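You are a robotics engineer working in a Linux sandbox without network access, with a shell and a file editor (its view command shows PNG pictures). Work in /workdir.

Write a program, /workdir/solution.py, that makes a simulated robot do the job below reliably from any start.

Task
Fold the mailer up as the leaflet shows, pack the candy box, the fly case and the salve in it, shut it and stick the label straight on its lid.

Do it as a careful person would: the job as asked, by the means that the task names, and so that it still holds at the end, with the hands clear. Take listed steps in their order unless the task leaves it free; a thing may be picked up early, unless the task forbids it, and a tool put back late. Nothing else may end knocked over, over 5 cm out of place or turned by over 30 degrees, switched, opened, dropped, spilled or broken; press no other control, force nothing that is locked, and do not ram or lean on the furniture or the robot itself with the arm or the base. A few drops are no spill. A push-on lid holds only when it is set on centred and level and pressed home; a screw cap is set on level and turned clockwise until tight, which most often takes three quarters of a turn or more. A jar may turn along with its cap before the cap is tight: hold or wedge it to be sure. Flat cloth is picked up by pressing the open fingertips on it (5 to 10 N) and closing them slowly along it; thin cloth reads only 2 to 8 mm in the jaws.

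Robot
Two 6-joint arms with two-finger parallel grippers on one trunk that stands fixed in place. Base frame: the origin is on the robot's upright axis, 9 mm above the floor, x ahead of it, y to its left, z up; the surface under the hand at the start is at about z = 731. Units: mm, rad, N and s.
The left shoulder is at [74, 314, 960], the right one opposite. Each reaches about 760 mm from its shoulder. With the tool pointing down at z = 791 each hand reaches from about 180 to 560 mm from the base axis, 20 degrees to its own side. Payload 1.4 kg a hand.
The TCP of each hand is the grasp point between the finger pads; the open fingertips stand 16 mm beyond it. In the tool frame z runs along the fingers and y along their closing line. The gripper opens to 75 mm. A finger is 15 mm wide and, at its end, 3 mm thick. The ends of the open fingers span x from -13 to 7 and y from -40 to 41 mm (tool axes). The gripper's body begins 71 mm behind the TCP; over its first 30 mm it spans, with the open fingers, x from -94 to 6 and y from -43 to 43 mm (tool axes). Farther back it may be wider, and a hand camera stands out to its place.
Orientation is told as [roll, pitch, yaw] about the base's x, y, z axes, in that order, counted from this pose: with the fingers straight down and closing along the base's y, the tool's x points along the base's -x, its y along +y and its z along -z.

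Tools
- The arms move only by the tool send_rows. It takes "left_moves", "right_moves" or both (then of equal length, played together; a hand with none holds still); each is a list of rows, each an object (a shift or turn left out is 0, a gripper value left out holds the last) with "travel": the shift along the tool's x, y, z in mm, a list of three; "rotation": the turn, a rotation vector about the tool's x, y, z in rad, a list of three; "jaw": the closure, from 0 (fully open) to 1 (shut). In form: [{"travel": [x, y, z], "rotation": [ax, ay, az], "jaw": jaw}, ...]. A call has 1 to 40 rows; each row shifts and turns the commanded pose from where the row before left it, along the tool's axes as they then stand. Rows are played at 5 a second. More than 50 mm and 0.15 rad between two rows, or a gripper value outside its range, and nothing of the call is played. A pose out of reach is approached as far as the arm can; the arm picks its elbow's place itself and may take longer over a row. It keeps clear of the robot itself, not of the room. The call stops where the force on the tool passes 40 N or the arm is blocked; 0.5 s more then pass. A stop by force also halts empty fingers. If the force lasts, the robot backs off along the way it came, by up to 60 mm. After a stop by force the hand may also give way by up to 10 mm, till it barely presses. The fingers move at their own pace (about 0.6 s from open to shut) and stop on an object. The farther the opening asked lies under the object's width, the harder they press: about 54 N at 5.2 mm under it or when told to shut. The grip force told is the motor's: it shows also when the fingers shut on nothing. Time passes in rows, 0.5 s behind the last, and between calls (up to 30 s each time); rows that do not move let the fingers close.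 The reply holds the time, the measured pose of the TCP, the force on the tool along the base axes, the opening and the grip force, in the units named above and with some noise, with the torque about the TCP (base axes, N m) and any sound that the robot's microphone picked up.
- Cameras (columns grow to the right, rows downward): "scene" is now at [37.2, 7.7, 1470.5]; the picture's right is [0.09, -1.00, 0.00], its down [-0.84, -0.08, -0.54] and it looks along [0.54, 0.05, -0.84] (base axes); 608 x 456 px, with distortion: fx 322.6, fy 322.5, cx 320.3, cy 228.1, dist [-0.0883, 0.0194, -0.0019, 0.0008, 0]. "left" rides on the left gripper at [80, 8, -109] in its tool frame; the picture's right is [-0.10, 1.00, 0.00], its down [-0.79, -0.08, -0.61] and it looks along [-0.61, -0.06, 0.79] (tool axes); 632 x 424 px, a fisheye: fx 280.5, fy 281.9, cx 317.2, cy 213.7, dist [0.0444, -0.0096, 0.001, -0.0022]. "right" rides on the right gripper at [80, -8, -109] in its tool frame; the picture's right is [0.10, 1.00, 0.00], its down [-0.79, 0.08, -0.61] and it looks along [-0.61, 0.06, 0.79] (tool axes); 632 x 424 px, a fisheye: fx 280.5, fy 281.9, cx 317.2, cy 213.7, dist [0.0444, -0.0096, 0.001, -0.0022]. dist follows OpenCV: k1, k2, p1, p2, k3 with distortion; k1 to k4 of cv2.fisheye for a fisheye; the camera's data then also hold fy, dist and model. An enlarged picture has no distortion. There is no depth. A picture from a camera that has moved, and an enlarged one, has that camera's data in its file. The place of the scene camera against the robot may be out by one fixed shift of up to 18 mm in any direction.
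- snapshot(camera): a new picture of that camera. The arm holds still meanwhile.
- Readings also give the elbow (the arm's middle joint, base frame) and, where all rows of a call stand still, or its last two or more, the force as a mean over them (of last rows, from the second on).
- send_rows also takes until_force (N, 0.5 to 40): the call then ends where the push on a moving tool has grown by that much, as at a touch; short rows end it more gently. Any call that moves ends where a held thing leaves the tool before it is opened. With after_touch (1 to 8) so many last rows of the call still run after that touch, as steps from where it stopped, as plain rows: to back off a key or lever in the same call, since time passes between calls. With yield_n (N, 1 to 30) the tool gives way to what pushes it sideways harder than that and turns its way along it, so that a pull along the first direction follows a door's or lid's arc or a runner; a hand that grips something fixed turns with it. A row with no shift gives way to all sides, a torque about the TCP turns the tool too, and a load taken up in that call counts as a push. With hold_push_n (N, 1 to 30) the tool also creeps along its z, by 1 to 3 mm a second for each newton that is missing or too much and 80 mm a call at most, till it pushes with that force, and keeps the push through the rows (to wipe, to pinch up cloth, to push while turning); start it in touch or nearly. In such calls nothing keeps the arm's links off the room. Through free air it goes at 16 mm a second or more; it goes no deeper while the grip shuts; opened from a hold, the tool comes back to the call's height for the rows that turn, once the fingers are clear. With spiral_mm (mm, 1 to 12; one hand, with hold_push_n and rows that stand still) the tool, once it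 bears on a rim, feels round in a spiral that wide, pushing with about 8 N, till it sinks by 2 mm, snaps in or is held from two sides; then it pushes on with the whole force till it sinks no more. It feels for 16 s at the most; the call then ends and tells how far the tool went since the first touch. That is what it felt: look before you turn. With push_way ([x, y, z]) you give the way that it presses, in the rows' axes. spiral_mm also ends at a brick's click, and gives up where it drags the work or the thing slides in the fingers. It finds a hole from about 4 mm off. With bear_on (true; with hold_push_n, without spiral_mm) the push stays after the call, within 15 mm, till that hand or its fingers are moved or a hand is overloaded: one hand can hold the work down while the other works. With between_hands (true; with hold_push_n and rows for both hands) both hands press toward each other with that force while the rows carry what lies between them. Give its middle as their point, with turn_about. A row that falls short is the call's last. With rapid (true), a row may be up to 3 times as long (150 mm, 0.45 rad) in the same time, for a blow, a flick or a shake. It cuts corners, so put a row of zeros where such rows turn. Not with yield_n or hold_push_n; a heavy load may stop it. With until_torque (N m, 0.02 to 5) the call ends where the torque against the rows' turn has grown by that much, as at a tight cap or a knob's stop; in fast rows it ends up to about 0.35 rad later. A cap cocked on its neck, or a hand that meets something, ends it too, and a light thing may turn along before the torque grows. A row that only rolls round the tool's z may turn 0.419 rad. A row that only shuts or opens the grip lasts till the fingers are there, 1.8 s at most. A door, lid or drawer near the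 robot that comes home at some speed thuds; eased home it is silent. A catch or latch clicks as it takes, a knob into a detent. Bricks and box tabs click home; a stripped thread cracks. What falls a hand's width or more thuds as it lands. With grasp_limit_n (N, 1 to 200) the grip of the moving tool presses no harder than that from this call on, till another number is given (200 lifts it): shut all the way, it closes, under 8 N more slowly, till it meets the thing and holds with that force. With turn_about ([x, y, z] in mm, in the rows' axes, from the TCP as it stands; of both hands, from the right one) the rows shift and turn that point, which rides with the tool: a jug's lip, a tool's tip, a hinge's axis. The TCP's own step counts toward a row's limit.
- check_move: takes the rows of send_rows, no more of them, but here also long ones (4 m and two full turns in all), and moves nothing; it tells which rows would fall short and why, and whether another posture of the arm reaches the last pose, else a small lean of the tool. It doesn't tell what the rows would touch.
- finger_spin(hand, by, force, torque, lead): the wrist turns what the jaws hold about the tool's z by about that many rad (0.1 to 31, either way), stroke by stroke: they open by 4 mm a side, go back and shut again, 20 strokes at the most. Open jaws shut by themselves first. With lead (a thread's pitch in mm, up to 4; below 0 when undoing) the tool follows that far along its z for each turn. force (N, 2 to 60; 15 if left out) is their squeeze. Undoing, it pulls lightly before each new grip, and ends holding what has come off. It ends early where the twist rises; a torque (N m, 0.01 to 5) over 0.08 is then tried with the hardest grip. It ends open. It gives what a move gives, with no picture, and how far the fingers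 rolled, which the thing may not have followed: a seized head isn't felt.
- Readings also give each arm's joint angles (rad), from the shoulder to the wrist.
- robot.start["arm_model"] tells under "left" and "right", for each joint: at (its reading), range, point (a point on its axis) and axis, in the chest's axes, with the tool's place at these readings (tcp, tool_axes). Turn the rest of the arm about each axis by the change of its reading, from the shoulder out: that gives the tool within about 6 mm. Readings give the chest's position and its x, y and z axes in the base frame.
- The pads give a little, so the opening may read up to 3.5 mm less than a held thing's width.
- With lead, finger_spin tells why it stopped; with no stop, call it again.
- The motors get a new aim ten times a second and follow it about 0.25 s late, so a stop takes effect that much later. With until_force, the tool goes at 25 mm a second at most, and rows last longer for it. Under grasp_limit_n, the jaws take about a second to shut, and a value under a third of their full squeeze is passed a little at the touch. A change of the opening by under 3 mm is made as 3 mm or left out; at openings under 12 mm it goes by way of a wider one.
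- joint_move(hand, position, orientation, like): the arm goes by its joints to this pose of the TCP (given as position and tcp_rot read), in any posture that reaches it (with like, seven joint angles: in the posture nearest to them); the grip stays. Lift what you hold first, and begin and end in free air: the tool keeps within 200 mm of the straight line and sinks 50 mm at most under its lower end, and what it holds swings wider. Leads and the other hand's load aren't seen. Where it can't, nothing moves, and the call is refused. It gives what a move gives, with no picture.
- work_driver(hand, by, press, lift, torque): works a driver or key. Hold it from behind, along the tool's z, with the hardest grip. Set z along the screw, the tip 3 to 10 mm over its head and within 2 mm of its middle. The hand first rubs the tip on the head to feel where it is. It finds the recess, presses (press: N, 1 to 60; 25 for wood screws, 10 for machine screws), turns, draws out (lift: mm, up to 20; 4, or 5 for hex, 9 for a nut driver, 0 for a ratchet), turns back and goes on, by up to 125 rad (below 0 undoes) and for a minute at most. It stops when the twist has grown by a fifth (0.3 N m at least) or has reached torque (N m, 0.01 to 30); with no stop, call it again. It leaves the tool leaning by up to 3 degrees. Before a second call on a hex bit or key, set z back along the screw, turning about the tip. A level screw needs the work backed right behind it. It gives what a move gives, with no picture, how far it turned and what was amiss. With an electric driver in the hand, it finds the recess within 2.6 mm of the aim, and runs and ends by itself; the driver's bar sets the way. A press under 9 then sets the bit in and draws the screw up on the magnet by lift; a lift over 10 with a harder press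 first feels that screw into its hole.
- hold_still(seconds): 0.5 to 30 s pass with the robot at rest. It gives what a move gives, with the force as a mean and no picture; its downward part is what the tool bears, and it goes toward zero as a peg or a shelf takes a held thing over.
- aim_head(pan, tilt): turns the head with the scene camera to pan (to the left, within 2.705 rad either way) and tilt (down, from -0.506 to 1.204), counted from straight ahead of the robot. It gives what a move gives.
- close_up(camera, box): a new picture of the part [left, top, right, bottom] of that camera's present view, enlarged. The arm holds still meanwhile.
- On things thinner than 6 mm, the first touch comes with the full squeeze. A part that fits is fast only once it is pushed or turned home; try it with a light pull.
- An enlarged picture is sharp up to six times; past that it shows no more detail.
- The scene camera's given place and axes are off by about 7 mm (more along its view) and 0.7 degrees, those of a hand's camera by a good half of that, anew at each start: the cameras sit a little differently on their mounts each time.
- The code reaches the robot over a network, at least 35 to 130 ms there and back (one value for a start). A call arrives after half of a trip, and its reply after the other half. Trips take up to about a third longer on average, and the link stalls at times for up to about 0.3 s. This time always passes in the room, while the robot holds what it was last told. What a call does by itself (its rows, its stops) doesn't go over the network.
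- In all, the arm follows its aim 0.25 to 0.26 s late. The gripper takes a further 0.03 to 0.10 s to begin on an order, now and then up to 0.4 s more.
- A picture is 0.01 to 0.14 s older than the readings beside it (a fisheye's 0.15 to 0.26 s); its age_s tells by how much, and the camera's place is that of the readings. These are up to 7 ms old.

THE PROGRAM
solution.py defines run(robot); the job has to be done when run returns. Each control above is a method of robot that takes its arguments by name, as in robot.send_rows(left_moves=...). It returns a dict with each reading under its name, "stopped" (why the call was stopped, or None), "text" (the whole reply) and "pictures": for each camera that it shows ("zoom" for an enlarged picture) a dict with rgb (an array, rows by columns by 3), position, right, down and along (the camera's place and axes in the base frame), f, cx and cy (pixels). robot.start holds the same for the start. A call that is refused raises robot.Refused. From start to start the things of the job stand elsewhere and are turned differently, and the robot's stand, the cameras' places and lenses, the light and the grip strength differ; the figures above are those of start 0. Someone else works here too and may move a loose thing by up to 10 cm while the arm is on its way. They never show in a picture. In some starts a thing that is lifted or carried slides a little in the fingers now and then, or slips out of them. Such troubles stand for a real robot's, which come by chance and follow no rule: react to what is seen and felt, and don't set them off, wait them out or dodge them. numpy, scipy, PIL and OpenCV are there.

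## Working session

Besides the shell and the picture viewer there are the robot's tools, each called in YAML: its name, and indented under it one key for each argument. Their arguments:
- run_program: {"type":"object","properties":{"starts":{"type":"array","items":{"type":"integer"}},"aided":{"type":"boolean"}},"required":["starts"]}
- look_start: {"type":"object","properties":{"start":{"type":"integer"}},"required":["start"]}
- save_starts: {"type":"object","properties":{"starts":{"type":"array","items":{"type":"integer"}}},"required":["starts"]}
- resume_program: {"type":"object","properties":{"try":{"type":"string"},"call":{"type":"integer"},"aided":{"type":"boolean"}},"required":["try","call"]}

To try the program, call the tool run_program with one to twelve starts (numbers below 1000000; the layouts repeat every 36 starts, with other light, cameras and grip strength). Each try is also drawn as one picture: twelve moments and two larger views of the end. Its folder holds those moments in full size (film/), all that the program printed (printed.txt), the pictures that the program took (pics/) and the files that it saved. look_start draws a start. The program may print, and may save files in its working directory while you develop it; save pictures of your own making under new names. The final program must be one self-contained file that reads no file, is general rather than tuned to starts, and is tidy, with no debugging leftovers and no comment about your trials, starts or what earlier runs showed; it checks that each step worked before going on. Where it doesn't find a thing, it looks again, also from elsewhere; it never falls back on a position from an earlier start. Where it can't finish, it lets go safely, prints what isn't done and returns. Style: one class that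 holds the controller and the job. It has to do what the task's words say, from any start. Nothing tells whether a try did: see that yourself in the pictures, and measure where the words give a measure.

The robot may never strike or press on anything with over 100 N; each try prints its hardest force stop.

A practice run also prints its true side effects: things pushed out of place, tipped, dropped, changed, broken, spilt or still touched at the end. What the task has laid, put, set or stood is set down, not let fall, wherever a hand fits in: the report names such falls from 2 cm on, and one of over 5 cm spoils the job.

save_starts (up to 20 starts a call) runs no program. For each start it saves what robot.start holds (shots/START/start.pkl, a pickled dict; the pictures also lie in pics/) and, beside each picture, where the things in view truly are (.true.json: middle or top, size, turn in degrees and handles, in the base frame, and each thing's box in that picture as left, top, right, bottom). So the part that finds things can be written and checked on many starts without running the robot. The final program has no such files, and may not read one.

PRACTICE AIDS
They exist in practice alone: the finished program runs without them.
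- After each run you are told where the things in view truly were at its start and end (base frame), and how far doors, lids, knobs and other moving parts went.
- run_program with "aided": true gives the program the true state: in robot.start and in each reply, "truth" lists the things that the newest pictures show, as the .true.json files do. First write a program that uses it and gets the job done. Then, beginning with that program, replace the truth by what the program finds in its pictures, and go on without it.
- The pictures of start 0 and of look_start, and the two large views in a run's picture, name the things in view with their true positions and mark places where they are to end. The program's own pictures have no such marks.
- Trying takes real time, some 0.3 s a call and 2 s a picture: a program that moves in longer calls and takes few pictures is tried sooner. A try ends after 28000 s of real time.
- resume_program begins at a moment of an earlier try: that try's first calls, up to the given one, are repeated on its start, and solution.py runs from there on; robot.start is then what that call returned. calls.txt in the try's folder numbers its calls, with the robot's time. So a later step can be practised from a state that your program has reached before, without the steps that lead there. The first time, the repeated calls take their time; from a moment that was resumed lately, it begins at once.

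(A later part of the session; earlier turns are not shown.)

```bash
cd /workdir && cat job.py
```

```text
def polar(hinge, angle, r, off=0.0):
    """(outward, up) of a point r along a flap at this angle, off behind its inner face."""
    c, s = np.cos(np.radians(angle)), np.sin(np.radians(angle))
    return hinge + r * c + off * s, 1.5 + r * s - off * c


def steps(a, b, step=15):
    return np.linspace(a, b, 2 + int(abs(b - a) / step))[1:]


class Job(Ctl):
    def pose(self, hand, point, tilt=(0, 0, 0), tip=(0, 0, TIP)):
        """A tool frame, written for the left hand and mirrored for the right. tilt: yaw, inward, ahead."""
        s = SIDE[hand]
        return self.at(np.multiply(point, [1, s, 1]), lean(-s * tilt[0], -s * tilt[1], tilt[2]), np.multiply(tip, [1, s, 1]))

    def go(self, hand, points, tilt=(0, 0, 0), tip=(0, 0, TIP), speed=120, push=(0, 0, 0), jaw=None, rest=0, **options):
        points = np.atleast_2d(points)
        tilts = np.broadcast_to(tilt, points.shape)
        self.move({hand: [self.pose(hand, p, t, tip) for p, t in zip(points, tilts)]}, speed,
                  None if jaw is None else {hand: jaw}, {hand: np.multiply(push, [1, SIDE[hand], 1])}, rest, **options)

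    def wait(self, seconds):
        self.state = self.robot.hold_still(seconds=seconds)

    def press(self, hand, x, y, tilt, force=20):
        self.go(hand, [(x, y, 30), (x, y, 7)], tilt, jaw=0)
        self.go(hand, [(x, y, 1.5)] * 3, tilt, speed=20, push=[(0, 0, -4), (0, 0, -force / 2), (0, 0, -force)])

    def lift_edge(self, hand, x, hinge, length, ahead=0):
        tilt, tip = (0, 0, ahead), (0, -3, TIP)
        edge = hinge + length
        self.go(hand, [(x, edge + 5, 25), (x, edge + 4.5, 6)], tilt, tip, 80, jaw=0)
        self.go(hand, (x, edge + 3.5, -0.5), tilt, tip, 20, (0, 0, -1)); self.rep(hand, 'down')
        self.go(hand, (x, edge, -0.5), tilt, tip, 6, (0, -7, 0)); self.rep(hand, 'edge')
        angles = [10, 22, 36, 50]
        self.go(hand, [(x, *polar(hinge, a, length, 2)) for a in angles], tilt, tip, 50,
                [(0, *np.subtract(polar(0, a, -6.5, -min(2.5, a / 6)), (0, 1.5))) for a in angles], rest=6)
        self.rep(hand, 'up'); self.see('up', 130)
        self.go(hand, [(x, *polar(hinge, 50, length + d, 2)) for d in (0, 20)], tilt, tip, 60)

    def fold_flap(self, hand, x, hinge, length, angle, ahead=0, hold=0, force=2.5):
        tilt, tip = (0, 0, ahead), (0, -3, TIP)
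        path = [(x, hinge + length + 8, 25), (x, hinge + length + 5, 5)]
        path += [(x, y, max(z - 16, 5)) for y, z in (polar(hinge, a, length, 3) for a in (20, 35, 50, 65))]
        angles = steps(70, angle)
        path += [(x, *polar(hinge, a, length - 13, 3)) for a in angles]
        push = [(0, 0, 0)] * 3 + [(0, -force / 2, 0)] * 3
        push += [(0, -force * np.sin(np.radians(a)), force * np.cos(np.radians(a))) for a in angles]
        self.go(hand, path, tilt, tip, 70, push, rest=5 * hold)

    def sweep(self, hand, place, angles, tilt, tip=(0, 0, TIP), force=0.0, speed=70, **options):
        """Lead the tip through place(angle), pushing along its way."""
        ahead = np.sign(angles[-1] - angles[0])
        pushes = [force * unit(np.subtract(place(a + ahead), place(a))) for a in angles]
        self.go(hand, [place(a) for a in angles], tilt, tip, speed, pushes, **options)

    def give(self, hand, way):
        """How many mm a newton pushes the tool back along this way of the mailer's frame."""
        lever = forward(self.arm[hand], self.q[hand])[1][:3].T @ self.box[:3, :3] @ way
        return float(np.sum(lever**2 / STIFFNESS)) / 1000

    def tip(self, hand, tip=(0, 0, TIP)):
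        mirror = [1, SIDE[hand], 1]
        return put(inv(self.box) @ self.tool(hand), np.multiply(tip, mirror)) * mirror

    def bend(self, hand, place, angles, tilt, tip=(0, 0, TIP), force=3.0, most=9.0, way=None):
        """Lead the tip through place(angle) step by step, pushing as hard as it takes to keep up."""
        tilts = np.broadcast_to(tilt, (len(angles), 3))
        for angle, tilt in [*zip(angles, tilts), (angles[-1], tilts[-1])]:
            along = unit(np.subtract(place(angle + 1), place(angle)) if way is None else way(angle))
            self.go(hand, place(angle), tilt, tip, 70, force * along)
            lag = (place(angle) - self.tip(hand, tip)) @ along
            print('%.0f:%.1fN:%.0f' % (angle, force, lag), end=' ')
            force = np.clip(force + 0.8 * lag / self.give(hand, along), 0, most)
        return lag

    def refit_blank(self, guess):
        pic = self.look(put(guess, [40, 0, 0]), 230)
        T = match_outline(pic, pic["T"] @ guess, range(-12, 13, 3), 60)
        box = inv(pic["T"]) @ fit_outline(pic, T)[0]
        eye = inv(pic["T"])[:3, 3]
        place = eye + (box[:3, 3] - eye) * (guess[2, 3] - eye[2]) / (box[2, 3] - eye[2])
        self.box = frame(place, turn([0, 0, 1], heading(box)))

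    def slide(self, centre, angle):
        """One stroke: two fingertips take the middle of the flat blank to centre and turn it by angle."""
        before, start = self.box, put(self.box, MIDDLE)
        self.box = frame(start)
        shift = np.r_[centre[:2] - start[:2], 0]
        tilt = (50, 25, 12)

        def spot(h, t, z=1.5):
            return t * shift + turn([0, 0, 1], (t - 0.5) * angle) @ [0, 95 * SIDE[h], z]

        def poses(places):
            return {h: [self.pose(h, spot(h, t, z) * [1, SIDE[h], 1], tilt) for t, z in places] for h in HANDS}
        self.move(poses([(0, 120), (0, 8)]), 200, jaw=dict.fromkeys(HANDS, 0))
        self.move(poses([(0, 1.5)]), 20, push=dict.fromkeys(HANDS, (0, 0, -4)))
        times = np.r_[0.01, np.linspace(0, 1, 7)[1:]]
        self.move(poses([(t, 1.5) for t in times]), 60,
                  push={h: [3 * unit(spot(h, t + 0.01) - spot(h, t)) + [0, 0, -4] for t in times] for h in HANDS})
        self.rep('left'); self.rep('right')
        self.move(poses([(1, 4), (1, 120)]), 150)
        self.move(PARK, 220)
        self.refit_blank(frame(shift) @ about(start, [0, 0, 1], angle) @ before)

    def hold(self, hand, force=20):
        self.go(hand, (-20, 40, 110), HOLD_TILT, jaw=0, speed=180)
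        self.press(hand, 15, 33, HOLD_TILT, force)

    def let_go(self, hand):
        self.go(hand, [(15, 36, 15), (-10, 50, 100), (-40, 220, 160)], HOLD_TILT)

    def raise_inner(self, hand):
        self.go(hand, (0, 220, 120))
        self.lift_edge(hand, -25, 151.3, 62.2)
        self.fold_flap(hand, -10, 151.3, 62.2, 130, 24, hold=3); self.S(hand, 'fold')
        self.go(hand, (-25, 190, 100), (0, 0, 24)); self.S(hand, 'rel')

    def fold_ear(self, hand, end):
        """end: 1 for the back ear, -1 for the front one."""
        def arc(e):
            c, s = np.cos(np.radians(e)), np.sin(np.radians(e))
            return np.array([end * (53 - 37 * s + 5 * c), 90 + 37 * c + 10 * s, np.interp(e, [20, 70], [11, 20])])

        def way(e):
            return (arc(e + 1) - arc(e)) * (1, 1, 0)

        def tilt(e):
            if end > 0:
                return 120, np.interp(e, [0, 90], [35, 25]), np.interp(e, [0, 90], [27, 22])
            return 90, 32, np.interp(e, [50, 110], [20, 3])
        self.go(hand, [(20, 170, 100), (72, 160, 75), (82, 128, 11)] if end > 0 else [(-90, 150, 75), (-75, 128, 11)], tilt(0), jaw=0)
        for angles, force, most in (([0, 20, 40, 60], 1, 5), (steps(60, 152, 24), 1.5, 4)):
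            self.bend(hand, arc, angles, [tilt(e) for e in angles], force=force, most=most)
        self.wait(4); self.S(hand, 'ear')
        self.go(hand, [(6, 75, 24), (-2, 110, 30), (0, 125, 75)] if end > 0 else [(-6, 75, 24), (0, 75, 80), (0, 135, 95)], tilt(150))
        self.S(hand, 'rel')

    def pull_side(self, hand):
        grip = rolled(0, 75, 38)
        self.go(hand, [grip + (-20, 15, 60), grip], (0, 15, 20), jaw=50)
        self.go(hand, grip, (0, 15, 20), jaw=0, rest=3)
        angles = steps(0, 94, 20)
        self.bend(hand, lambda a: rolled(a, min(75 + a / 3, 90), 38), angles, [(0, max(15 - a / 3, 0), 22) for a in angles], force=3, most=5)
        self.wait(4); self.S(hand, 'pull')
        self.go(hand, rolled(55, 80, 38), (0, 10, 22))
        self.go(hand, rolled(55, 80, 38), (0, 10, 22), jaw=30)
        self.go(hand, [rolled(55, 80, 80), (0, 190, 130)], (0, 15, 25))

    def roll_side(self, hand):
        self.go(hand, (0, 190, 130), (0, 15, 28), jaw=54)
        self.go(hand, rolled(50, 75, 40, 14), (0, 15, 28), (0, -27, TIP))
        for outer, inner, r, jaw, inward in ROLL:
            self.go(hand, rolled(outer, outer + inner, r, 4), (0, inward, 28), (0, -jaw / 2, TIP), speed=50, jaw=jaw)
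        self.go(hand, (0, 89.5, 18), (0, 0, 28), speed=30, jaw=0, rest=12); self.S(hand, 'sq')
        self.go(hand, [(0, 85, 20), (0, 80, 45), (0, 90, 80), (0, 150, 110)], (0, 5, 28), jaw=75, speed=60); self.S(hand, 'arch')

    def crease_top(self, hand):
        def apex(outer, r=63):
            return np.array([0, *polar(93.3, outer + 4, r)]) - (0, 0, 1.5)
        self.go(hand, [apex(45, 130), apex(52, 75)], (90, 35, 20), jaw=0); self.settle(hand)
        self.go(hand, apex(52), (90, 35, 20), speed=30, push=(0, -1, -1.5))
        self.go(hand, [apex(a) for a in (65, 78, 90)], [(90, i, 20) for i in (32, 26, 20)], speed=30,
                push=[(0, -2.5, -2), (0, -2.5, -3), (0, -3, -4)]); self.S(hand, 'up')
        self.go(hand, (0, 89, 60), (90, 15, 20), speed=30, push=(0, -2, -10))
        self.let_go(OTHER[hand])
        self.go(hand, (0, 89, 60), (90, -5, 20), speed=30, push=(0, -2, -13), rest=35); self.S(hand, 'top')
        self.go(hand, [(0, 89, 61), (0, 105, 75), (0, 150, 110)], (90, 5, 20), speed=50); self.S(hand, 'rel')

    def seat_tab(self, hand):
        self.go(hand, [(0, 105, 100), (0, 100, 44)], (0, 5, 28), jaw=75)
        self.go(hand, [(0, 85, 47), (0, 70, 52), (0, 56, 53)], (0, 10, 28), speed=50, push=(0, -2, 0))
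        for z, jaw, inward in ((49, 46, 10), (35, 46, 5), (25, 36, 0), (22, 22, 0)):
            self.go(hand, (0, 92, z), (0, inward, 28), (0, jaw / 2, TIP), speed=40, jaw=jaw)
        self.go(hand, (0, 90, 32), (0, 0, 28), speed=30, jaw=14, rest=2); self.S(hand, 'w14')
        self.save('s')
        self.go(hand, (0, 90, 32), (0, 0, 28), speed=30, jaw=0, rest=5, grasp_limit_n=6); self.S(hand, 'sq')
        self.clicks = 0
        for force in (10, 15, 20, 24):
            z = self.tip(hand)[2]
            self.go(hand, [(0, 90, z - 2)] * 3, [(0, 0, a) for a in (28, 35, 26)], speed=40, push=(0, 0, -force)); self.S(hand, 'dn')
            if self.clicks or self.tip(hand)[2] < 9:
                break
        self.go(hand, (0, 90, self.tip(hand)[2]), (0, 0, 28), speed=30, push=(0, 0, -1), rest=1)
        self.go(hand, (0, 88, 25), (0, 0, 28), jaw=50, rest=3, grasp_limit_n=200)
        self.go(hand, [(0, 88, 80), (0, 120, 110)], (0, 0, 28)); self.S(hand, 'away')

    def press_top(self, hand):
        self.go(hand, [(0, 120, 110), (0, 89, 72)], (90, 0, 20), jaw=0); self.settle(hand)
        for force in (2, 6, 12):
            self.go(hand, (0, 89, 60), (90, 0, 20), speed=30, push=(0, 0, -force), rest=2)
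        self.go(hand, [(0, 89, 65), (0, 89, 90), (0, 190, 130)], (90, 0, 20)); self.S(hand, 'rel')

    def clamp(self, hand):
        self.go(hand, [(-50, 150, 120), (-35, 92, 75), (-18, 90, 43)], [(0, 0, 35), CLAMP_TILT, CLAMP_TILT], jaw=40)
        self.go(hand, (-18, 90, 43), CLAMP_TILT, jaw=0, rest=3)
        self.go(hand, (-18, 90, 43), CLAMP_TILT, push=(0, 0, -14))

    def unclamp(self, hand):
        self.go(hand, (-18, 90, 43), CLAMP_TILT)
        self.go(hand, (-18, 90, 43), CLAMP_TILT, jaw=30, rest=2)
        self.go(hand, [(-35, 92, 75), (-50, 190, 130)], [CLAMP_TILT, (0, 0, 30)])

    def fold_wing(self, hand, angle=156):
        def arc(e):
            c, s = np.cos(np.radians(e)), np.sin(np.radians(e))
            return np.array([55 - 35 * s + 5 * c, 82.2 + 35 * c + 8 * s, 108])

        def tilt(e):
            return 90, 50, np.interp(e, [0, 60], [5, 20])
        self.go(hand, [(20, 180, 150), (78, 160, 140), (75, 117, 108)], tilt(0), jaw=0); self.V(hand, 'behind')
        for angles, force, most in (([0, 20, 40, 60], 1, 5), (steps(60, angle, 24), 1.5, 4)):
            self.bend(hand, arc, angles, [tilt(e) for e in angles], force=force, most=most); self.V(hand, 'wing')
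        self.wait(6); self.V(hand, 'wing')
        self.go(hand, [(15, 55, 110), (-6, 80, 112), (-10, 150, 150)], tilt(150)); self.V(hand, 'rel')

    def fold_tuck(self, hand, angle=158):
        s, tilt = SIDE[hand], (90, 50, 0)

        def swing(t):
            return about([56, 0, 158], [0, -1, 0], t)

        def grip(t, back=0):
            return self.box @ swing(t) @ inv(self.box) @ self.pose(hand, (56, 35 + back, 196 + back), tilt, (7, 0, TIP))
        self.move({hand: [self.pose(hand, (0, 130, 220), tilt), grip(0, 40)]}, 150, jaw={hand: 50})
        self.move({hand: grip(0)}, 80)
        self.move({}, jaw={hand: 0}, rest=3)
        self.move({hand: [grip(t) for t in steps(0, 64)]}, 100, rest=5); self.V(hand, 'broke', tuck=64)
        axes = (inv(self.box) @ grip(64))[:3, :3]

        def upper(t, jaw):
            return self.at(put(swing(t), (57.5, 35 * s, 196)), axes, (7, s * jaw / 2, TIP))
        for t, jaw, force in ((75, 16, 6), (90, 28, 7), (104, 38, 7)):
            self.move({hand: upper(t, jaw)}, 70, {hand: jaw}, {hand: swing(t + 3)[:3, :3] @ [-force, 0, 0]}); self.V(hand, 'p', tuck=t)
        self.wait(2); self.V(hand, 'held')
        self.move({hand: [upper(t, 38) for t in (80, 55)]}, 100)
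        self.move({hand: self.goal[hand] @ frame([0, 0, -45])}, 100); self.V(hand, 'rel', tuck=60)

    def squeeze_tuck(self, hand):
        def top(t):
            return put(about([55, 0, 158], [0, -1, 0], t), (56.5, 35, 196))
        tilt = (90, 35, 0)
        self.go(hand, top(60) + (-10, 20, 40), tilt, (7, 25, TIP), jaw=50); self.V(hand, 'above')
        self.go(hand, top(60), tilt, (7, 25, TIP), 60)
        for t, jaw, push in ((75, 50, (0, 0, -4)), (95, 50, (1.5, 0, -6)), (115, 40, (1.5, 0, -6)), (135, 31, (0, 0, -4))):
            self.go(hand, top(t), tilt, (7, jaw / 2, TIP), 60, push, jaw); self.V(hand, 'p', tuck=t)
        for jaw in (23, 17):
            self.go(hand, (56.5, 35, 123), tilt, (7, -jaw / 2, TIP), 60, (0, 0, -1), jaw, 2); self.V(hand, 'sq', tuck=155)
        self.wait(5); self.V(hand, 'held')
        self.go(hand, (37, 35, 130), tilt, (7, 0, TIP), 60, jaw=50)
        self.go(hand, [(37, 45, 175), (20, 120, 200)], tilt, (7, 0, TIP), 80); self.V(hand, 'rel', tuck=92)


def rolled(outer, angle, r, off=0.0):
    """A point r along a side's inner wall that stands at this angle on the raised outer wall, off behind it."""
    return np.array([0, *np.add(polar(93.3, outer, 62), polar(0, angle, r, off))]) - (0, 0, 3)


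HOLD_TILT = (0, 17, 33)
ROLL = [(60, 35, 38, 54, 15), (80, 45, 38, 54, 15), (92, 55, 40, 54, 15), (92, 80, 43, 54, 15), (92, 100, 45, 54, 15),
        (92, 120, 46, 48, 10), (91, 135, 46, 40, 5), (90, 150, 46, 30, 0)]
MIDDLE = (38.6, 0, 0)
CLAMP_TILT = (0, 0, 50)
```

```bash
cd /workdir && for n in 039 027 029 031 041; do echo "=== $n"; sed -n '/^def exp/,$p' runs/${n}_start29/solution.py; done
```

```text
=== 039
=== 027
def exp(j):
    L,R='left','right'
    j.go(R,(0,0,30),(60,40,5))
    j.press(R,-72,0,(80,40,5))
    g=np.array([-15,161,33.])
    j.go(L,[g+(10,5,55),g],[(0,0,0),(0,0,-8)],jaw=60)
    j.go(L,g,(0,0,-8),jaw=0,rest=3); j.rep(L,'pinch'); j.see('pinch')
    an=steps(0,55,8)
    j.sweep(L,lambda a: put(across(-51.5,-a),g),an,[(0,0,a-8) for a in an],force=4,speed=60,rest=15); j.rep(L,'F'); j.rep(R); j.see('F')
    j.go(L,put(across(-51.5,-25),g),(0,0,17),speed=60)
    j.go(R,[(-72,0,4),(-60,0,60)],(80,40,5),speed=60)
    j.go(L,[g+(0,0,10),g],[(0,0,0),(0,0,-8)],speed=60); j.see('down')
    j.go(L,g,(0,0,-8),jaw=50)
    g=np.array([-20,161,33.])
    j.go(L,g,(0,0,50))
    j.press(R,72,0,(90,40,10))
    j.go(L,g,(0,0,50),jaw=0,rest=3); j.see('pinch')
    an=steps(0,48,8)
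    j.sweep(L,lambda a: put(across(51.5,-a),g),an,[(0,0,50-a) for a in an],force=4,speed=60,rest=15); j.rep(L,'B'); j.rep(R); j.see('B')
    j.go(L,put(across(51.5,-22),g),(0,0,28),speed=60)
    j.go(R,[(72,0,4),(40,0,70)],(90,40,10),speed=60)
    j.go(L,[g+(0,0,10),g],[(0,0,43),(0,0,50)],speed=60); j.see('down')
    j.go(L,g,(0,0,50),jaw=60)
    j.go(L,g+(-20,10,70),(0,0,20)); j.see('rel')
    j.save('a')
=== 029
def exp(j):
    L,R='left','right'
    j.go(R,(-115,80,90),(90,30,15))
    H=(25,25,8)
    j.go(L,(10,20,100),H,jaw=0)
    j.press(L,28,0,H); j.see('hold',F=25,B=20,Li=74)
    tilt=(90,25,15); Y=62
    def wall(a):
        o,z=polar(51.5,a,57.5,8); o2,z2=polar(51.5,a,44,5); t=np.clip((a-55)/25,0,1)
        return (1-t)*np.array([-o,Y,max(z-12,9)])+t*np.array([-o2,Y,z2])
    def way(a): return (np.sin(np.radians(max(a,55))),0,np.cos(np.radians(max(a,55))))
    j.go(R,[(-120,Y,30),(-118,Y,9)],tilt)
    j.bend(R,wall,steps(20,80),tilt,way=way); j.see('F80',F=80)
    j.bend(R,wall,steps(80,150),tilt,way=way,force=5); j.wait(5); j.see('F150',F=150)
    j.go(R,[wall(a) for a in steps(150,60)]+[(-95,Y,100)],tilt); j.see('rel',F=88)
    j.best(L,4,(15,30),(0,15))
    j.save('a')
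    j.retrue()
    j.go(L,(25,0,20),H); H=(5,8,26)
    j.press(L,0,20,H)
    def lid(a): return put(across(51.5,a),(228,55,-22))
    def tl(a): return (0,45,np.interp(a,[20,60,140],[32,28,0]))
    j.go(R,[(60,140,150),lid(20)+(0,45,60),lid(17)+(0,45,0),lid(17)],tl(20)); j.see('under')
    an=steps(17,84)
    j.bend(R,lid,an,[tl(a) for a in an],force=1.5,most=4); j.wait(3); j.see('B1',B=80)
    an=steps(84,40)
    j.sweep(R,lid,an,[tl(a) for a in an]); j.see('rel',B=45)
    j.best(L,3,(-15,0,15,30),(0,25,50))
    g=np.array([-15,165,33.])
    j.go(L,[(0,20,10),(-10,50,100)],H)
    j.retrue()
    j.go(L,[g+(-15,15,60),g],(0,15,20),jaw=50)
    j.go(L,g,(0,15,20),jaw=0,rest=3)
    an=steps(40,142)
    j.bend(R,lid,an,[tl(a) for a in an],force=1.5,most=4); j.wait(5); j.see('B2',B=138,lid=8)
    an=steps(142,70)
    j.sweep(R,lid,an,[tl(a) for a in an],speed=120); j.see('rel',B=82)
    j.go(R,lid(70)+(0,90,0),tl(70))
    j.save('b')
=== 031
def exp(j):
    L,R='left','right'
    def tl(a): return (0,45,np.interp(a,[20,60,140],[32,28,0]))
    def lid(a,x=228,y=55): return put(across(51.5,a),(x,y,-np.interp(a,[20,120],[20,6])))
    j.go(R,lid(68),tl(68))
    an=steps(68,138)
    j.bend(R,lid,an,[tl(a) for a in an],force=1,most=2); j.see('B2',120,F=85,B=132,lid=6,Li=75)
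    xs=np.array([190,160,130,112,100]); t2=(0,30,5)
    j.go(R,[lid(134,x,50) for x in xs],t2,speed=50,push=[(0,0,-320/(x-51.5)) for x in xs]); j.rep(R); j.see('slid',120,B=132,lid=0)
    j.bend(R,lambda a: lid(a,100,50),[142,152],t2,force=7,most=14,way=lambda a:(-0.3,0,-1)); j.wait(6); j.see('B3',120,B=145)
    j.go(R,[lid(134,x,50) for x in (100,130,170,228)],t2,speed=80); j.see('back',120,B=130)
    an=steps(134,78)
    j.sweep(R,lid,an,[tl(a) for a in an],speed=120); j.see('rel',120,B=86,lid=0)
    j.go(R,[lid(78)+(0,60,0),(0,110,180)],tl(78))
    j.go(L,(-15,165,33),(0,15,20),jaw=50); j.go(L,(-30,180,100),(0,15,20))
    j.retrue()
    H=(0,14,33)
    j.go(R,(-20,40,110),H)
    j.press(R,15,33,H)
    j.save('a')
    def arc(e,r=37):
        c,s=np.cos(np.radians(e)),np.sin(np.radians(e))
        return np.array([53-r*s+5*c,90+r*c+10*max(s,0),np.interp(e,[20,70],[11,20])])
    def way(e): return (arc(e+1)-arc(e))*(1,1,0)
    def tb(e): return (120,np.interp(e,[0,90],[35,25]),np.interp(e,[0,90],[27,22]))
    j.go(L,[(20,170,100),(72,160,75),(82,128,11)],tb(0),jaw=0); j.see('behind',130)
    an=[0,20,40,60]
    j.bend(L,arc,an,[tb(e) for e in an],force=1,most=5); j.see('b60',130,Lbe=60)
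    an=steps(60,152,24)
    j.bend(L,arc,an,[tb(e) for e in an],force=1.5,most=4); j.wait(4); j.see('b150',130,Lbe=150)
    j.go(L,[(6,75,24),(-2,110,30),(0,125,75)],tb(90)); j.see('rel',130,Lbe=88)
    tf=(90,32,20); arcf=lambda e: arc(e)*(-1,1,1)
    def tf(e): return (90,32,np.interp(e,[50,110],[20,3]))
    j.go(L,[(-90,150,75),(-75,128,11)],tf(0)); j.see('behind',130)
    an=[0,20,40,60]
    j.bend(L,arcf,an,[tf(e) for e in an],force=1,most=5); j.see('f60',130,Lfe=60)
    an=steps(60,152,24)
    j.bend(L,arcf,an,[tf(e) for e in an],force=1.5,most=4); j.wait(4); j.see('f150',130,Lfe=150)
    j.go(L,[(-6,75,24),(0,75,80),(0,135,95)],tf(150)); j.see('rel',130,Lfe=88)
    j.save('b')
=== 041
def exp(j):
    L,R='left','right'
    S=lambda t,**f: (j.rep(L),j.see(t,110,(0,70,40),**f))
    def chain(lo,ab,r,off=0):
        lo,ab=np.radians([lo,ab])
        return np.array([0,93.3+62*np.cos(lo)+r*np.cos(ab)+off*np.sin(ab),62*np.sin(lo)+r*np.sin(ab)-off*np.cos(ab)])
    def lid(a): return put(across(51.5,a),(236,58,-6))
    t=(0,45,24)
    j.go(L,[lid(68)+(-30,100,10),lid(68)+(0,45,0),lid(68)],t,jaw=0); S('behind',F=77,B=77,Lfe=90,Lbe=90,Lo=52,Li=25)
    j.go(L,[lid(80),lid(94)],t,speed=60,push=(-0.7,0,0)); S('B',B=92)
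    j.go(L,[lid(78),lid(78)+(0,50,0),(-40,150,170)],t,speed=100); S('rel',B=84)
    t=(90,35,20)
    j.go(L,[(-80,80,100),(-76,72,42)],t); S('front')
    j.go(L,(-53,72,42),t,speed=40,push=(2,0,0)); S('F',F=92)
    j.go(L,[(-72,72,42),(-80,100,130)],t); S('rel',F=84)
    j.go(L,(0,190,130),(0,15,28),jaw=54)
    j.save('a')
    j.go(L,chain(50,75,40,14),(0,15,28),(0,-27,16),jaw=54)
    for lo,ga,r,w,ti in [(60,35,38,54,15),(80,45,38,54,15),(92,55,40,54,15),(92,80,43,54,15),(92,100,45,54,15),(92,120,46,48,10),(91,135,46,40,5),(90,150,46,30,0)]:
        j.go(L,chain(lo,lo+ga,r,4),(0,ti,28),(0,-w/2,16),speed=50,jaw=w)
    S('rolled',Lo=90,Li=120,Lt=30)
    j.save('b')
    j.go(L,(0,89.5,12),(0,0,28),speed=30,jaw=22,push=(0,0,-4),rest=3); S('down')
    for w in (14,10,0):
        j.go(L,(0,89.5,10),(0,0,28),speed=30,jaw=w,push=(0,0,-4),rest=8); S('sq%d'%w)
    j.cam(L,'c')
    j.go(L,(0,89.5,18),(0,0,28),jaw=35,rest=3); S('open'); j.cam(L,'c')
    j.save('c')sed: can't read runs/039_start29/solution.py: No such file or directory
```

```bash
cd /workdir && for n in 060 062 063 074 076 077; do echo "=== $n"; sed -n '/^def exp/,$p' runs/${n}_start29/solution.py; done; cat dry.py off.py mkdata.py mont.py
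```

```text
=== 060
def exp(j):
    L,R='left','right'
    j.rep(R); j.rep(L)
    j.anchor(R); j.anchor(L)
    j.rep(R); j.rep(L)
    j.retrue()
    j.hold(L)
    j.raise_inner(R); j.need('Ri',45)
    j.save('a')
    j.retrue()
    j.fold_ear(R,1); j.need('Rbe',78); j.fold_ear(R,-1); j.need('Rfe',78)
    j.go(L,(15,33,1.5),HOLD_TILT,push=(0,0,-12))
    j.pull_side(R)
    j.save('b')
    j.retrue()
    j.roll_side(R); j.need('Rt',25)
    j.anchor(R)
    j.save('c')
    j.retrue()
    j.crease_top(R); j.need('Rt',45)
    j.anchor(R); j.anchor(L)
    j.save('d')
    j.retrue()
    j.hold(L,8)
    j.seat_tab(R)
    j.let_go(L)
    j.retrue()
    j.anchor(R)
    j.press_top(R)
    j.move(PARK,220); j.see('done')
    j.save('e')
=== 062
def exp(j):
    L,R='left','right'; hand=R
    T=(0,0,28)
    j.go(R,(0,90,40),T,speed=30,jaw=14); j.S(R,'up')
    j.go(R,(0,90,40),T,speed=30,jaw=10,rest=3); j.S(R,'w10')
    j.go(R,(0,90,14),T,speed=20,push=(0,0,-3),rest=3); j.S(R,'dn')
    j.go(R,(0,90,14),T,speed=30,jaw=16,rest=3); j.S(R,'w16')
    j.go(R,(0,90,40),T,speed=30); j.S(R,'up')
    j.go(R,(0,90,40),T,speed=30,jaw=0,rest=5,grasp_limit_n=3); j.S(R,'sq3')
    for f in (4,8,12,16):
        z=j.tip(R)[2]
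        j.go(R,(0,90,z-4),T,speed=30,push=(0,0,-f),rest=2); j.S(R,'dn')
        if j.clicks or j.tip(R)[2]<12: break
    j.save('a')
=== 063
def exp(j):
    L,R='left','right'
    j.go(R,(0,90,38),(0,0,28),speed=30,push=(0,0,-1),rest=1)
    j.go(R,(0,90,38),(0,0,28),jaw=40,rest=3,grasp_limit_n=200)
    j.go(R,[(0,88,80),(0,120,110)],(0,0,28)); j.let_go(L); j.S(R,'away',F=90,B=88,Lo=90,Lt=90,Li=90,Ro=90,Rt=90,Ri=90,Lfe=90,Lbe=90,Rfe=90,Rbe=90)
    j.retrue(); j.press_top(R); j.move({R:PARK[R]},220)
    for name,w,p in (('candy box',48,(3,-18,1.5)),('salve',49,(3,50,1.5)),('fly case',36,(3,8,18.5))):
        I=item(j,name); best=[]
        for a in (range(0,360,30) if name=='salve' else (0,180)):
            G=I@frame(axes=turn([0,0,1],a))@grip(10); q,m=j.solve(L,G,np.array([0.,0.8,1.4,0.9,1.5,0.]))
            best.append((m>1,abs(q[5]),a,G))
        G=min(best,key=lambda b:b[:3])[3]; up=lambda z,T: frame([0,0,z])@T
        j.move({L:[up(140,G),up(30,G)]},180,jaw={L:w+22}); j.settle(L); j.cam(L,'over')
        j.move({L:G},50); j.move({},jaw={L:0},rest=4,grasp_limit_n=12); j.rep(L)
        P=j.box@frame(p,turn([0,0,1],-90))@frame([0,0,w/2*np.sin(np.radians(15))],turn([1,0,0],15))@grip(10)
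        j.move({L:[up(120,G),frame([-45,60,110])@P,frame([-18,0,70])@P,frame([-4,0,20])@P]},150); j.settle(L); j.S(L,'over')
        j.move({L:P},40,push={L:(0,0,-1)}); j.S(L,'set')
        j.move({},jaw={L:w+12},rest=3,grasp_limit_n=200)
        j.move({L:[frame([-18,0,70])@P,frame([-50,60,120])@P,frame([-60,200,130])@P]},150); j.see('packed',100,(0,0,30)); print(j.truth.get(name))
    j.save('a')
    j.retrue()
    def clamp(h):
        j.go(h,[(-30,160,130),(-10,92,80),(0,90,36)],(0,0,28),jaw=40)
        j.go(h,(0,90,36),(0,0,28),jaw=0,rest=3); j.go(h,(0,90,36),(0,0,28),push=(0,0,-12))
    def unclamp(h):
        j.go(h,(0,90,36),(0,0,28)); j.go(h,(0,90,36),(0,0,28),jaw=30,rest=2)
        j.go(h,[(-20,92,75),(-60,180,130)],(0,0,28))
    clamp(L); h=R; V=lambda t,**f:(j.rep(h),j.see(t,130,(40,40*SIDE[h],130),**f))
    def tuck(t,y=52): return j.box@about([57,0,158],[0,-1,0],t)@inv(j.box)@j.pose(h,(58,y,192+(y-52)*0.17),(90,80,0))
    j.move({h:[tuck(0,150),tuck(0,100)]},150,jaw={h:50}); j.settle(h); V('side')
    j.move({h:tuck(0)},80); j.move({},jaw={h:0},rest=3); V('pinch')
    for t in (32,65):
        j.move({h:[tuck(a) for a in np.linspace(t-20,t,3)]},100); V('t',tuck=t)
    j.move({},jaw={h:60},rest=2)
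    A=(inv(j.box)@tuck(65))[:3,:3]
    def edge(t,y=52): return j.at(put(about([57,0,158],[0,-1,0],t),(58.5,y*SIDE[h],192)),A,(7,30*SIDE[h],16))
    for t in (70,100,130,160):
        j.move({h:[edge(t-15),edge(t)]},70,push={h:turn([0,-1,0],t)@[-3.5,0,0]}); V('p',tuck=t)
    j.wait(8); V('held')
    j.move({h:[edge(a) for a in (140,120,100,80)]+[edge(80,150)]},100); V('rel',tuck=95)
    j.save('b')
=== 074
def exp(j):
    L,R='left','right'
    j.see('s',F=90,B=90,Lo=90,Lt=90,Li=90,Ro=90,Rt=90,Ri=90,Lfe=90,Lbe=90,Rfe=90,Rbe=90,Lw=92,Rw=92,tuck=65)
    def lid(a): return about([52,0,58],[0,-1,0],a)
    def fold(a): return put(lid(a),(54,5,159))
    def tb(a): return (0,5,np.interp(a,[0,30],[52,56]))
    E=(7,0,-2)
    j.go(R,[fold(0)+(-20,30,70),fold(0)+(8,0,25)],tb(0),E,jaw=0)
    j.go(R,fold(0),tb(0),E,40,(0,0,-3))
    for a,f in ((9,(-1.7,0,-6)),(20,(-1,0,-5)),(32,(-0.4,0,-4.2)),(41,(0,0,-3.6))):
        j.go(R,fold(a),tb(a),E,40,f)
    j.V(R,'lid',lid=a)
    j.go(R,[fold(25),fold(10)+(0,0,10),(50,90,190)],[tb(30),tb(0),(60,35,15)],E); j.retrue(); j.V(R,'rel',lid=18); j.save('a')
    S=(90,52,0)
    j.go(R,[(70,130,130),(72,110,70)],S,jaw=0)
    def N(jaw): return (7,-jaw/2,16)
    def fork(a,t,up=0):
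        near=put(lid(a)@about([52,0,157.5],[0,-1,0],t),(54,12,157.5+40)); d=put(lid(a),(54,12,138))-near
        w=d[2]/np.sin(np.radians(45)); jaw=np.hypot(d[0],w)
        return near+(0,0,up),(90+np.degrees(np.arctan2(w,d[0])),45,0),N(jaw)
    def to(a,t,fl,fr=0,up=0,speed=70):
        p,tilt,tip=fork(a,t,up); j.move({L:j.pose(L,p,tilt,tip)},speed,{L:-2*tip[1]},{L:fl,R:(-fr,0,0)}); return p-j.tip(L,tip)
    j.go(L,(-40,110,220),(60,35,10))
    to(20,65,(0,0,0),up=25,speed=120); j.settle(L); j.V(L,'near')
    for a,t,f in ((22,65,(0,0,-0.5)),(36,68,(0,0,-1.5)),(47,75,(1,0,-2))):
        print(to(a,t,f),end=' '); j.V(L,'on',lid=a,tuck=t)
    j.go(R,(68,-8,42),S); j.go(R,(60,-8,42),S,speed=30); j.V(R,'stop')
    j.save('b')
    f=1.8
    for a,t in ((50,87),(50,98),(51,108),(54,112),(66,110)):
        e=to(a,t,(f,0,-2),max(0,f-1.2)); b=j.tip(R)[0]-62; lag=e[0]+max(b,0); print('%.1fN'%f,e,'%.0f'%b,end=' ')
        f=np.clip(f+0.8*lag/(j.give(L,(1,0,0))+j.give(R,(1,0,0))),0,5); j.V(L,'in',lid=a,tuck=t)
    j.move({L:j.pose(L,(-20,-10,78),(105,45,0),(7,22,16)),R:j.pose(R,(75,30,60),S)},60,{L:44},{L:(0,0,-4)}); j.V(L,'down',lid=76)
    j.go(R,[(65,50,110),(30,190,140)],S)
    j.need('tuck',85)
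    j.go(L,(-28,0,60),(85,35,0),(7,22,16),40,(0,0,-8)); j.V(L,'shut',lid=90)
    j.wait(10)
    j.go(L,[(-28,0,68),(-30,30,100),(-30,200,140)],(85,35,0),(7,22,16)); j.wait(5); j.V(L,'end')
    j.move(PARK,220); j.retrue(); j.see('lid',60,(-20,0,60))
    j.save('d')
=== 076
def exp(j):
    L,R='left','right'
    j.mailer=j.box
    j.box=j.W@frame(np.array((574,-238,807.5))-(0,0,734),turn([0,0,1],-28))
    def V(tag):
        j.rep(R); j.see(tag,75,(0,0,20 if j.box is not j.mailer else 70)); t=j.truth.get('label')
        if t: print('     label',put(inv(j.box)@j.W,np.array(t['centre'])-(0,0,734)),{k:v for k,v in t.items() if k not in('name','centre')})
    T=(90,0,55)
    j.go(R,[(-80,0,60),(-55,0,2)],T,jaw=30); j.settle(R); V('near'); j.cam(R,'near')
    j.go(R,(-22,0,1),T,speed=50); j.settle(R); V('in'); j.cam(R,'in')
    j.go(R,(-22,0,1),T,jaw=0,rest=3); V('shut'); j.cam(R,'shut')
    j.save('a')
    j.go(R,(-18,0,20),T,speed=30); V('up'); j.cam(R,'up')
    j.go(R,(-5,0,45),T,speed=30); V('up'); j.cam(R,'up')
    j.go(R,(0,0,85),T,speed=30); V('up'); j.cam(R,'up')
    j.box=j.mailer
    j.go(R,(-20,20,130),T); V('over'); j.cam(R,'over')
    j.go(L,(-10,110,110),(90,55,10),jaw=75); j.cam(L,'side')
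    j.save('b')
=== 077
def exp(j):
    L,R='left','right'
    def V(tag,h=R):
        j.rep(h); j.see(tag,75,(0,0,60)); t=j.truth.get('label')
        if t: print('     label',put(inv(j.box)@j.W,np.array(t['centre'])-(0,0,734)),{k:v for k,v in t.items() if k not in('name','centre','size')})
    j.go(L,(10,60,100),(90,55,5),jaw=0)
    j.go(R,(-13,20,102),(90,0,55),speed=50); j.settle(R); V('low'); j.cam(L,'low')
    j.go(R,[(-18,20,88),(-23,20,75)],[(90,0,60),(90,0,65)],speed=30); V('lay'); j.cam(L,'lay')
    j.go(R,(-25,20,66),(90,0,68),speed=30); V('lay'); j.cam(L,'lay')
    j.save('a')
    P=(90,45,5); C=(7,0,16)
    j.go(L,[(15,-10,85),(15,-20,66)],P,C); j.go(L,(15,-20,58),P,C,30,(0,0,-6),rest=3); V('press',L); j.cam(R,'press')
    j.go(R,(-25,20,65),(90,0,68),(0,-10,16),speed=30,jaw=20,rest=2); V('open'); j.cam(R,'open')
    j.go(R,(-45,20,64),(90,0,68),(0,-10,16),speed=20); V('out'); j.cam(R,'out')
    j.go(R,(-65,20,66),(90,0,65),(0,-10,16),speed=20); V('out'); j.cam(R,'out')
    j.go(R,(-60,70,110),(90,20,35),jaw=75); 
    j.go(L,[(15,-20,68),(0,100,120)],P,C); V('off',L); j.cam(R,'off')
    j.save('b')
    j.go(R,(-60,140,110),(90,30,25))
    j.go(L,[(-25,-10,85),(-25,-20,72)],P,C); j.go(L,(-25,-20,58),P,C,30,(0,0,-6),rest=3); V('press',L)
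    j.go(L,[(-25,-20,68),(0,100,120)],P,C); V('off',L); j.cam(R,'off')
# dry.py e.py state : run exp offline, no robot (reach and gap warnings; see(tag,F=..) gives the folds expected there)
import sys,itertools
exec(open('off.py').read())
LONG={'F':'front','B':'back','lid':'lid','tuck':'tuck',**{a+k:b+' '+v for a,b in (('L','left'),('R','right')) for k,v in dict(fe='front ear',be='back ear',w='wing',o='outer',t='top',i='inner').items()}}
class T9(dict):
    def __missing__(s,k): return {'now':50}
class Dry(Top):
    truth=T9(); folds={}; log=[]; rows=0
    def play(s,plan,jaw,rest=0,**k): s.rows+=len(next(iter(plan.values())))+3+rest
    def rep(s,*a): pass
    def bend(s,hand,place,angles,tilt,tip=(0,0,16),*a,**k): s.sweep(hand,place,angles,tilt,tip); s.rows+=3*len(angles); return 0
    def local(s,h,q,goal):
        b=arm_balls(s.arm[h],q); b=b[np.linalg.norm(b[:,:3]-put(goal,(0,0,16)),axis=1)>30]; b[:,:3]=put(inv(s.box),b[:,:3]); return b
    def see(s,tag,*a,**f):
        s.folds={**s.folds,**{LONG[k]:v for k,v in f.items()}}
        B={h:s.local(h,s.q[h],s.goal[h]) for h in HANDS}; s.log.append((s.folds,B))
        print('[%s]'%tag,*[(*card_gap(b,s.folds),'z%.0f'%(b[:,2]-b[:,3]).min(),'x%.0f'%(b[:30,0]-b[:30,3]).min()) for b in B.values()],'gap %.0f'%ball_gap(*B.values()))
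    def best(s,h,n,xs,ys,yaws=range(-60,121,30),ins=(0,15,30,45),ahs=(0,12,24,36,48)):
        log=s.log[-n:]; fs=[{k:a.get(k,0)*(1-t)+b[k]*t for k in b} for (a,_),(b,_) in zip(log,log[1:]) for t in np.linspace(0,1,6)]
        tree=cKDTree(np.vstack([cloud(f) for f in fs])); other=np.vstack([B[OTHER[h]] for _,B in log]); res=[]
        for x,y,*tilt in itertools.product(xs,ys,yaws,ins,ahs):
            g=s.pose(h,(x,y,1.5),tilt); q,m=s.solve(h,g,Q0[h])
            if m>1: continue
            b=s.local(h,q,g); c=(round((tree.query(b[:,:3])[0]-b[:,3]).min()),round(ball_gap(b,other)),round((b[:,2]-b[:,3]).min()))
            res.append((min(c[0],c[1]-12,c[2]+5),c,(x,y),tilt))
        for r in sorted(res)[::-1][:5]: print('   best',h,r)
    def S(s,h,t,**f): s.see(t,**f)
    V=S
    def cam(s,*a): pass
    def need(s,*a): pass
    def save(s,*a): pass
    def settle(s,*a,**k): pass
    def tool(s,h): return s.goal[h]
    def retrue(s,*a): pass
class Rb:
    def __getattr__(s,k): return lambda **kw: j.state
Top=Dry
j=load(sys.argv[2]); j.truth=T9(); j.robot=Rb()
exec(open(sys.argv[1]).read()); exp(j); print('time',j.rows/5)
import os,pickle,glob
for f in ('base.py','card.py','vis.py','ctl.py'): exec(open(f).read())
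Top=Ctl
if os.path.exists('job.py'): exec(open('job.py').read()); Top=Job
np.set_printoptions(precision=2,suppress=True,linewidth=200)
def load(f):
    j=Top.__new__(Top); j.__dict__.update(pickle.load(open(f,'rb'))); return j
def card_gap(balls,folds,skip=()):
    out={}
    for n,T in panel_frames(folds).items():
        if n in skip: continue
        P=put(inv(T),balls[:,:3]); poly=np.array(PANELS[n][3],np.float32)
        d=np.array([max(0,-cv2.pointPolygonTest(poly,(float(p[0]),float(p[1])),True)) for p in P])
        g=np.hypot(d,P[:,2])-balls[:,3]-1.5; out[n]=(round(g.min()),int(g.argmin()))
    n=min(out,key=out.get); return out[n][0],n,out[n][1]
Q0={'left':np.array([0.3,0.8,1.4,0.9,1.5,0.3]),'right':np.array([0.3,0.8,1.4,0.9,1.5,0.3])}
def balls_at(j,h,p,tilt):
    q,m=j.solve(h,j.pose(h,p,tilt),Q0[h]); b=arm_balls(j.arm[h],q); b[:,:3]=put(inv(j.box),b[:,:3]); return b,m
from scipy.spatial import cKDTree
import itertools
CL={}
def cloud(folds,skip=('base',)):
    o=[]
    for n,T in panel_frames(folds).items():
        if n in skip: continue
        poly=np.array(PANELS[n][3],np.float32)
        if n not in CL:
            g=[(x,y,0) for x in np.arange(-110,262,6.) for y in np.arange(-216,216,6.) if cv2.pointPolygonTest(poly,(x,y),False)>0]
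            for a,b in zip(poly,np.roll(poly,1,0)): g+=[(*p,0) for p in np.linspace(a,b,2+int(np.linalg.norm(a-b)/4))]
            CL[n]=np.array(g)
        o.append(put(T,CL[n]))
    return np.vstack(o)
def tilts(j,h,pts,folds,skip,yaws=range(-30,121,15),ins=(0,10,20,30,40,50),ahs=(0,10,20,30,40),n=6,near=45):
    tree=cKDTree(cloud(folds,skip)); res=[]
    for tilt in itertools.product(yaws,ins,ahs):
        c=[]
        for p in pts:
            b,m=balls_at(j,h,p,tilt); b=b[np.linalg.norm(b[:,:3]-p,axis=1)>near]
            c.append(-99 if m>1 else round(min((tree.query(b[:,:3])[0]-b[:,3]).min(),(b[:,2]-b[:,3]).min())))
        res.append((min(c),tilt,c))
    print(*sorted(res)[::-1][:n],sep='\n'); print()
import glob,re,json,pickle,base64,os,numpy as np
from PIL import Image
exec(open('base.py').read())
st=pickle.load(open('runs/074_start29/a.state','rb')); out=[]
for d in sorted(glob.glob('runs/*_start29')):
    if d[5:8] in('059','075','076'): continue
    src=open(d+'/solution.py').read(); m=re.search(r"STATE='(.*)'",src).group(1)
    told=dict(pickle.loads(base64.b64decode(m)).get('told',{})) if m else {}
    new='told' in src
    zs={hash(np.array(Image.open(f))[::9,::9].tobytes()):f for f in glob.glob(d+'/pics/*zoom.png')}
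    vs=[(f,zs.get(hash(np.array(Image.open(f))[::9,::9].tobytes()))) for f in sorted(glob.glob(d+'/v_*.png'))]; vs=[v for v in vs if v[1]]
    ls=re.findall(r'\[([A-Za-z][\w.-]*)\] (?:t=)?\d+(.*)',open(d+'/printed.txt').read())
    if len(ls)!=len(vs): print(d,len(ls),len(vs)); continue
    for (tag,rest),(f,z) in zip(ls,vs):
        if not new: told={k:v for k,v in told.items() if k in('x','y','yaw')}
        told.update({k:float(v) for k,v in re.findall(r'(\w+)=(-?[\d.]+)',rest)})
        pic=json.load(open(z[:-3]+'json')); pic['T']=inv(st['level']@camera_frame(pic)); out.append(dict(f=f,pic=pic,told=dict(told),rest=rest))
pickle.dump((out,st['W']),open('data29.pkl','wb')); print(len(out))
for o in out[::60]: print(o['f'],o['told'],o['rest'])
import sys
from PIL import Image
def mont(fs,cols=3,out='/workdir/a.png',w=608):
    ims=[Image.open(f).convert('RGB') for f in fs]
    h=int(w*0.75)
    im=Image.new('RGB',(w*cols,h*((len(ims)+cols-1)//cols)))
    for i,x in enumerate(ims):
        s=min(w/x.width,h/x.height); im.paste(x.resize((int(x.width*s),int(x.height*s)),Image.LANCZOS),(w*(i%cols),h*(i//cols)))
    im.save(out)
if __name__=='__main__': mont(sys.argv[3:],int(sys.argv[1]),w=int(sys.argv[2]))
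```

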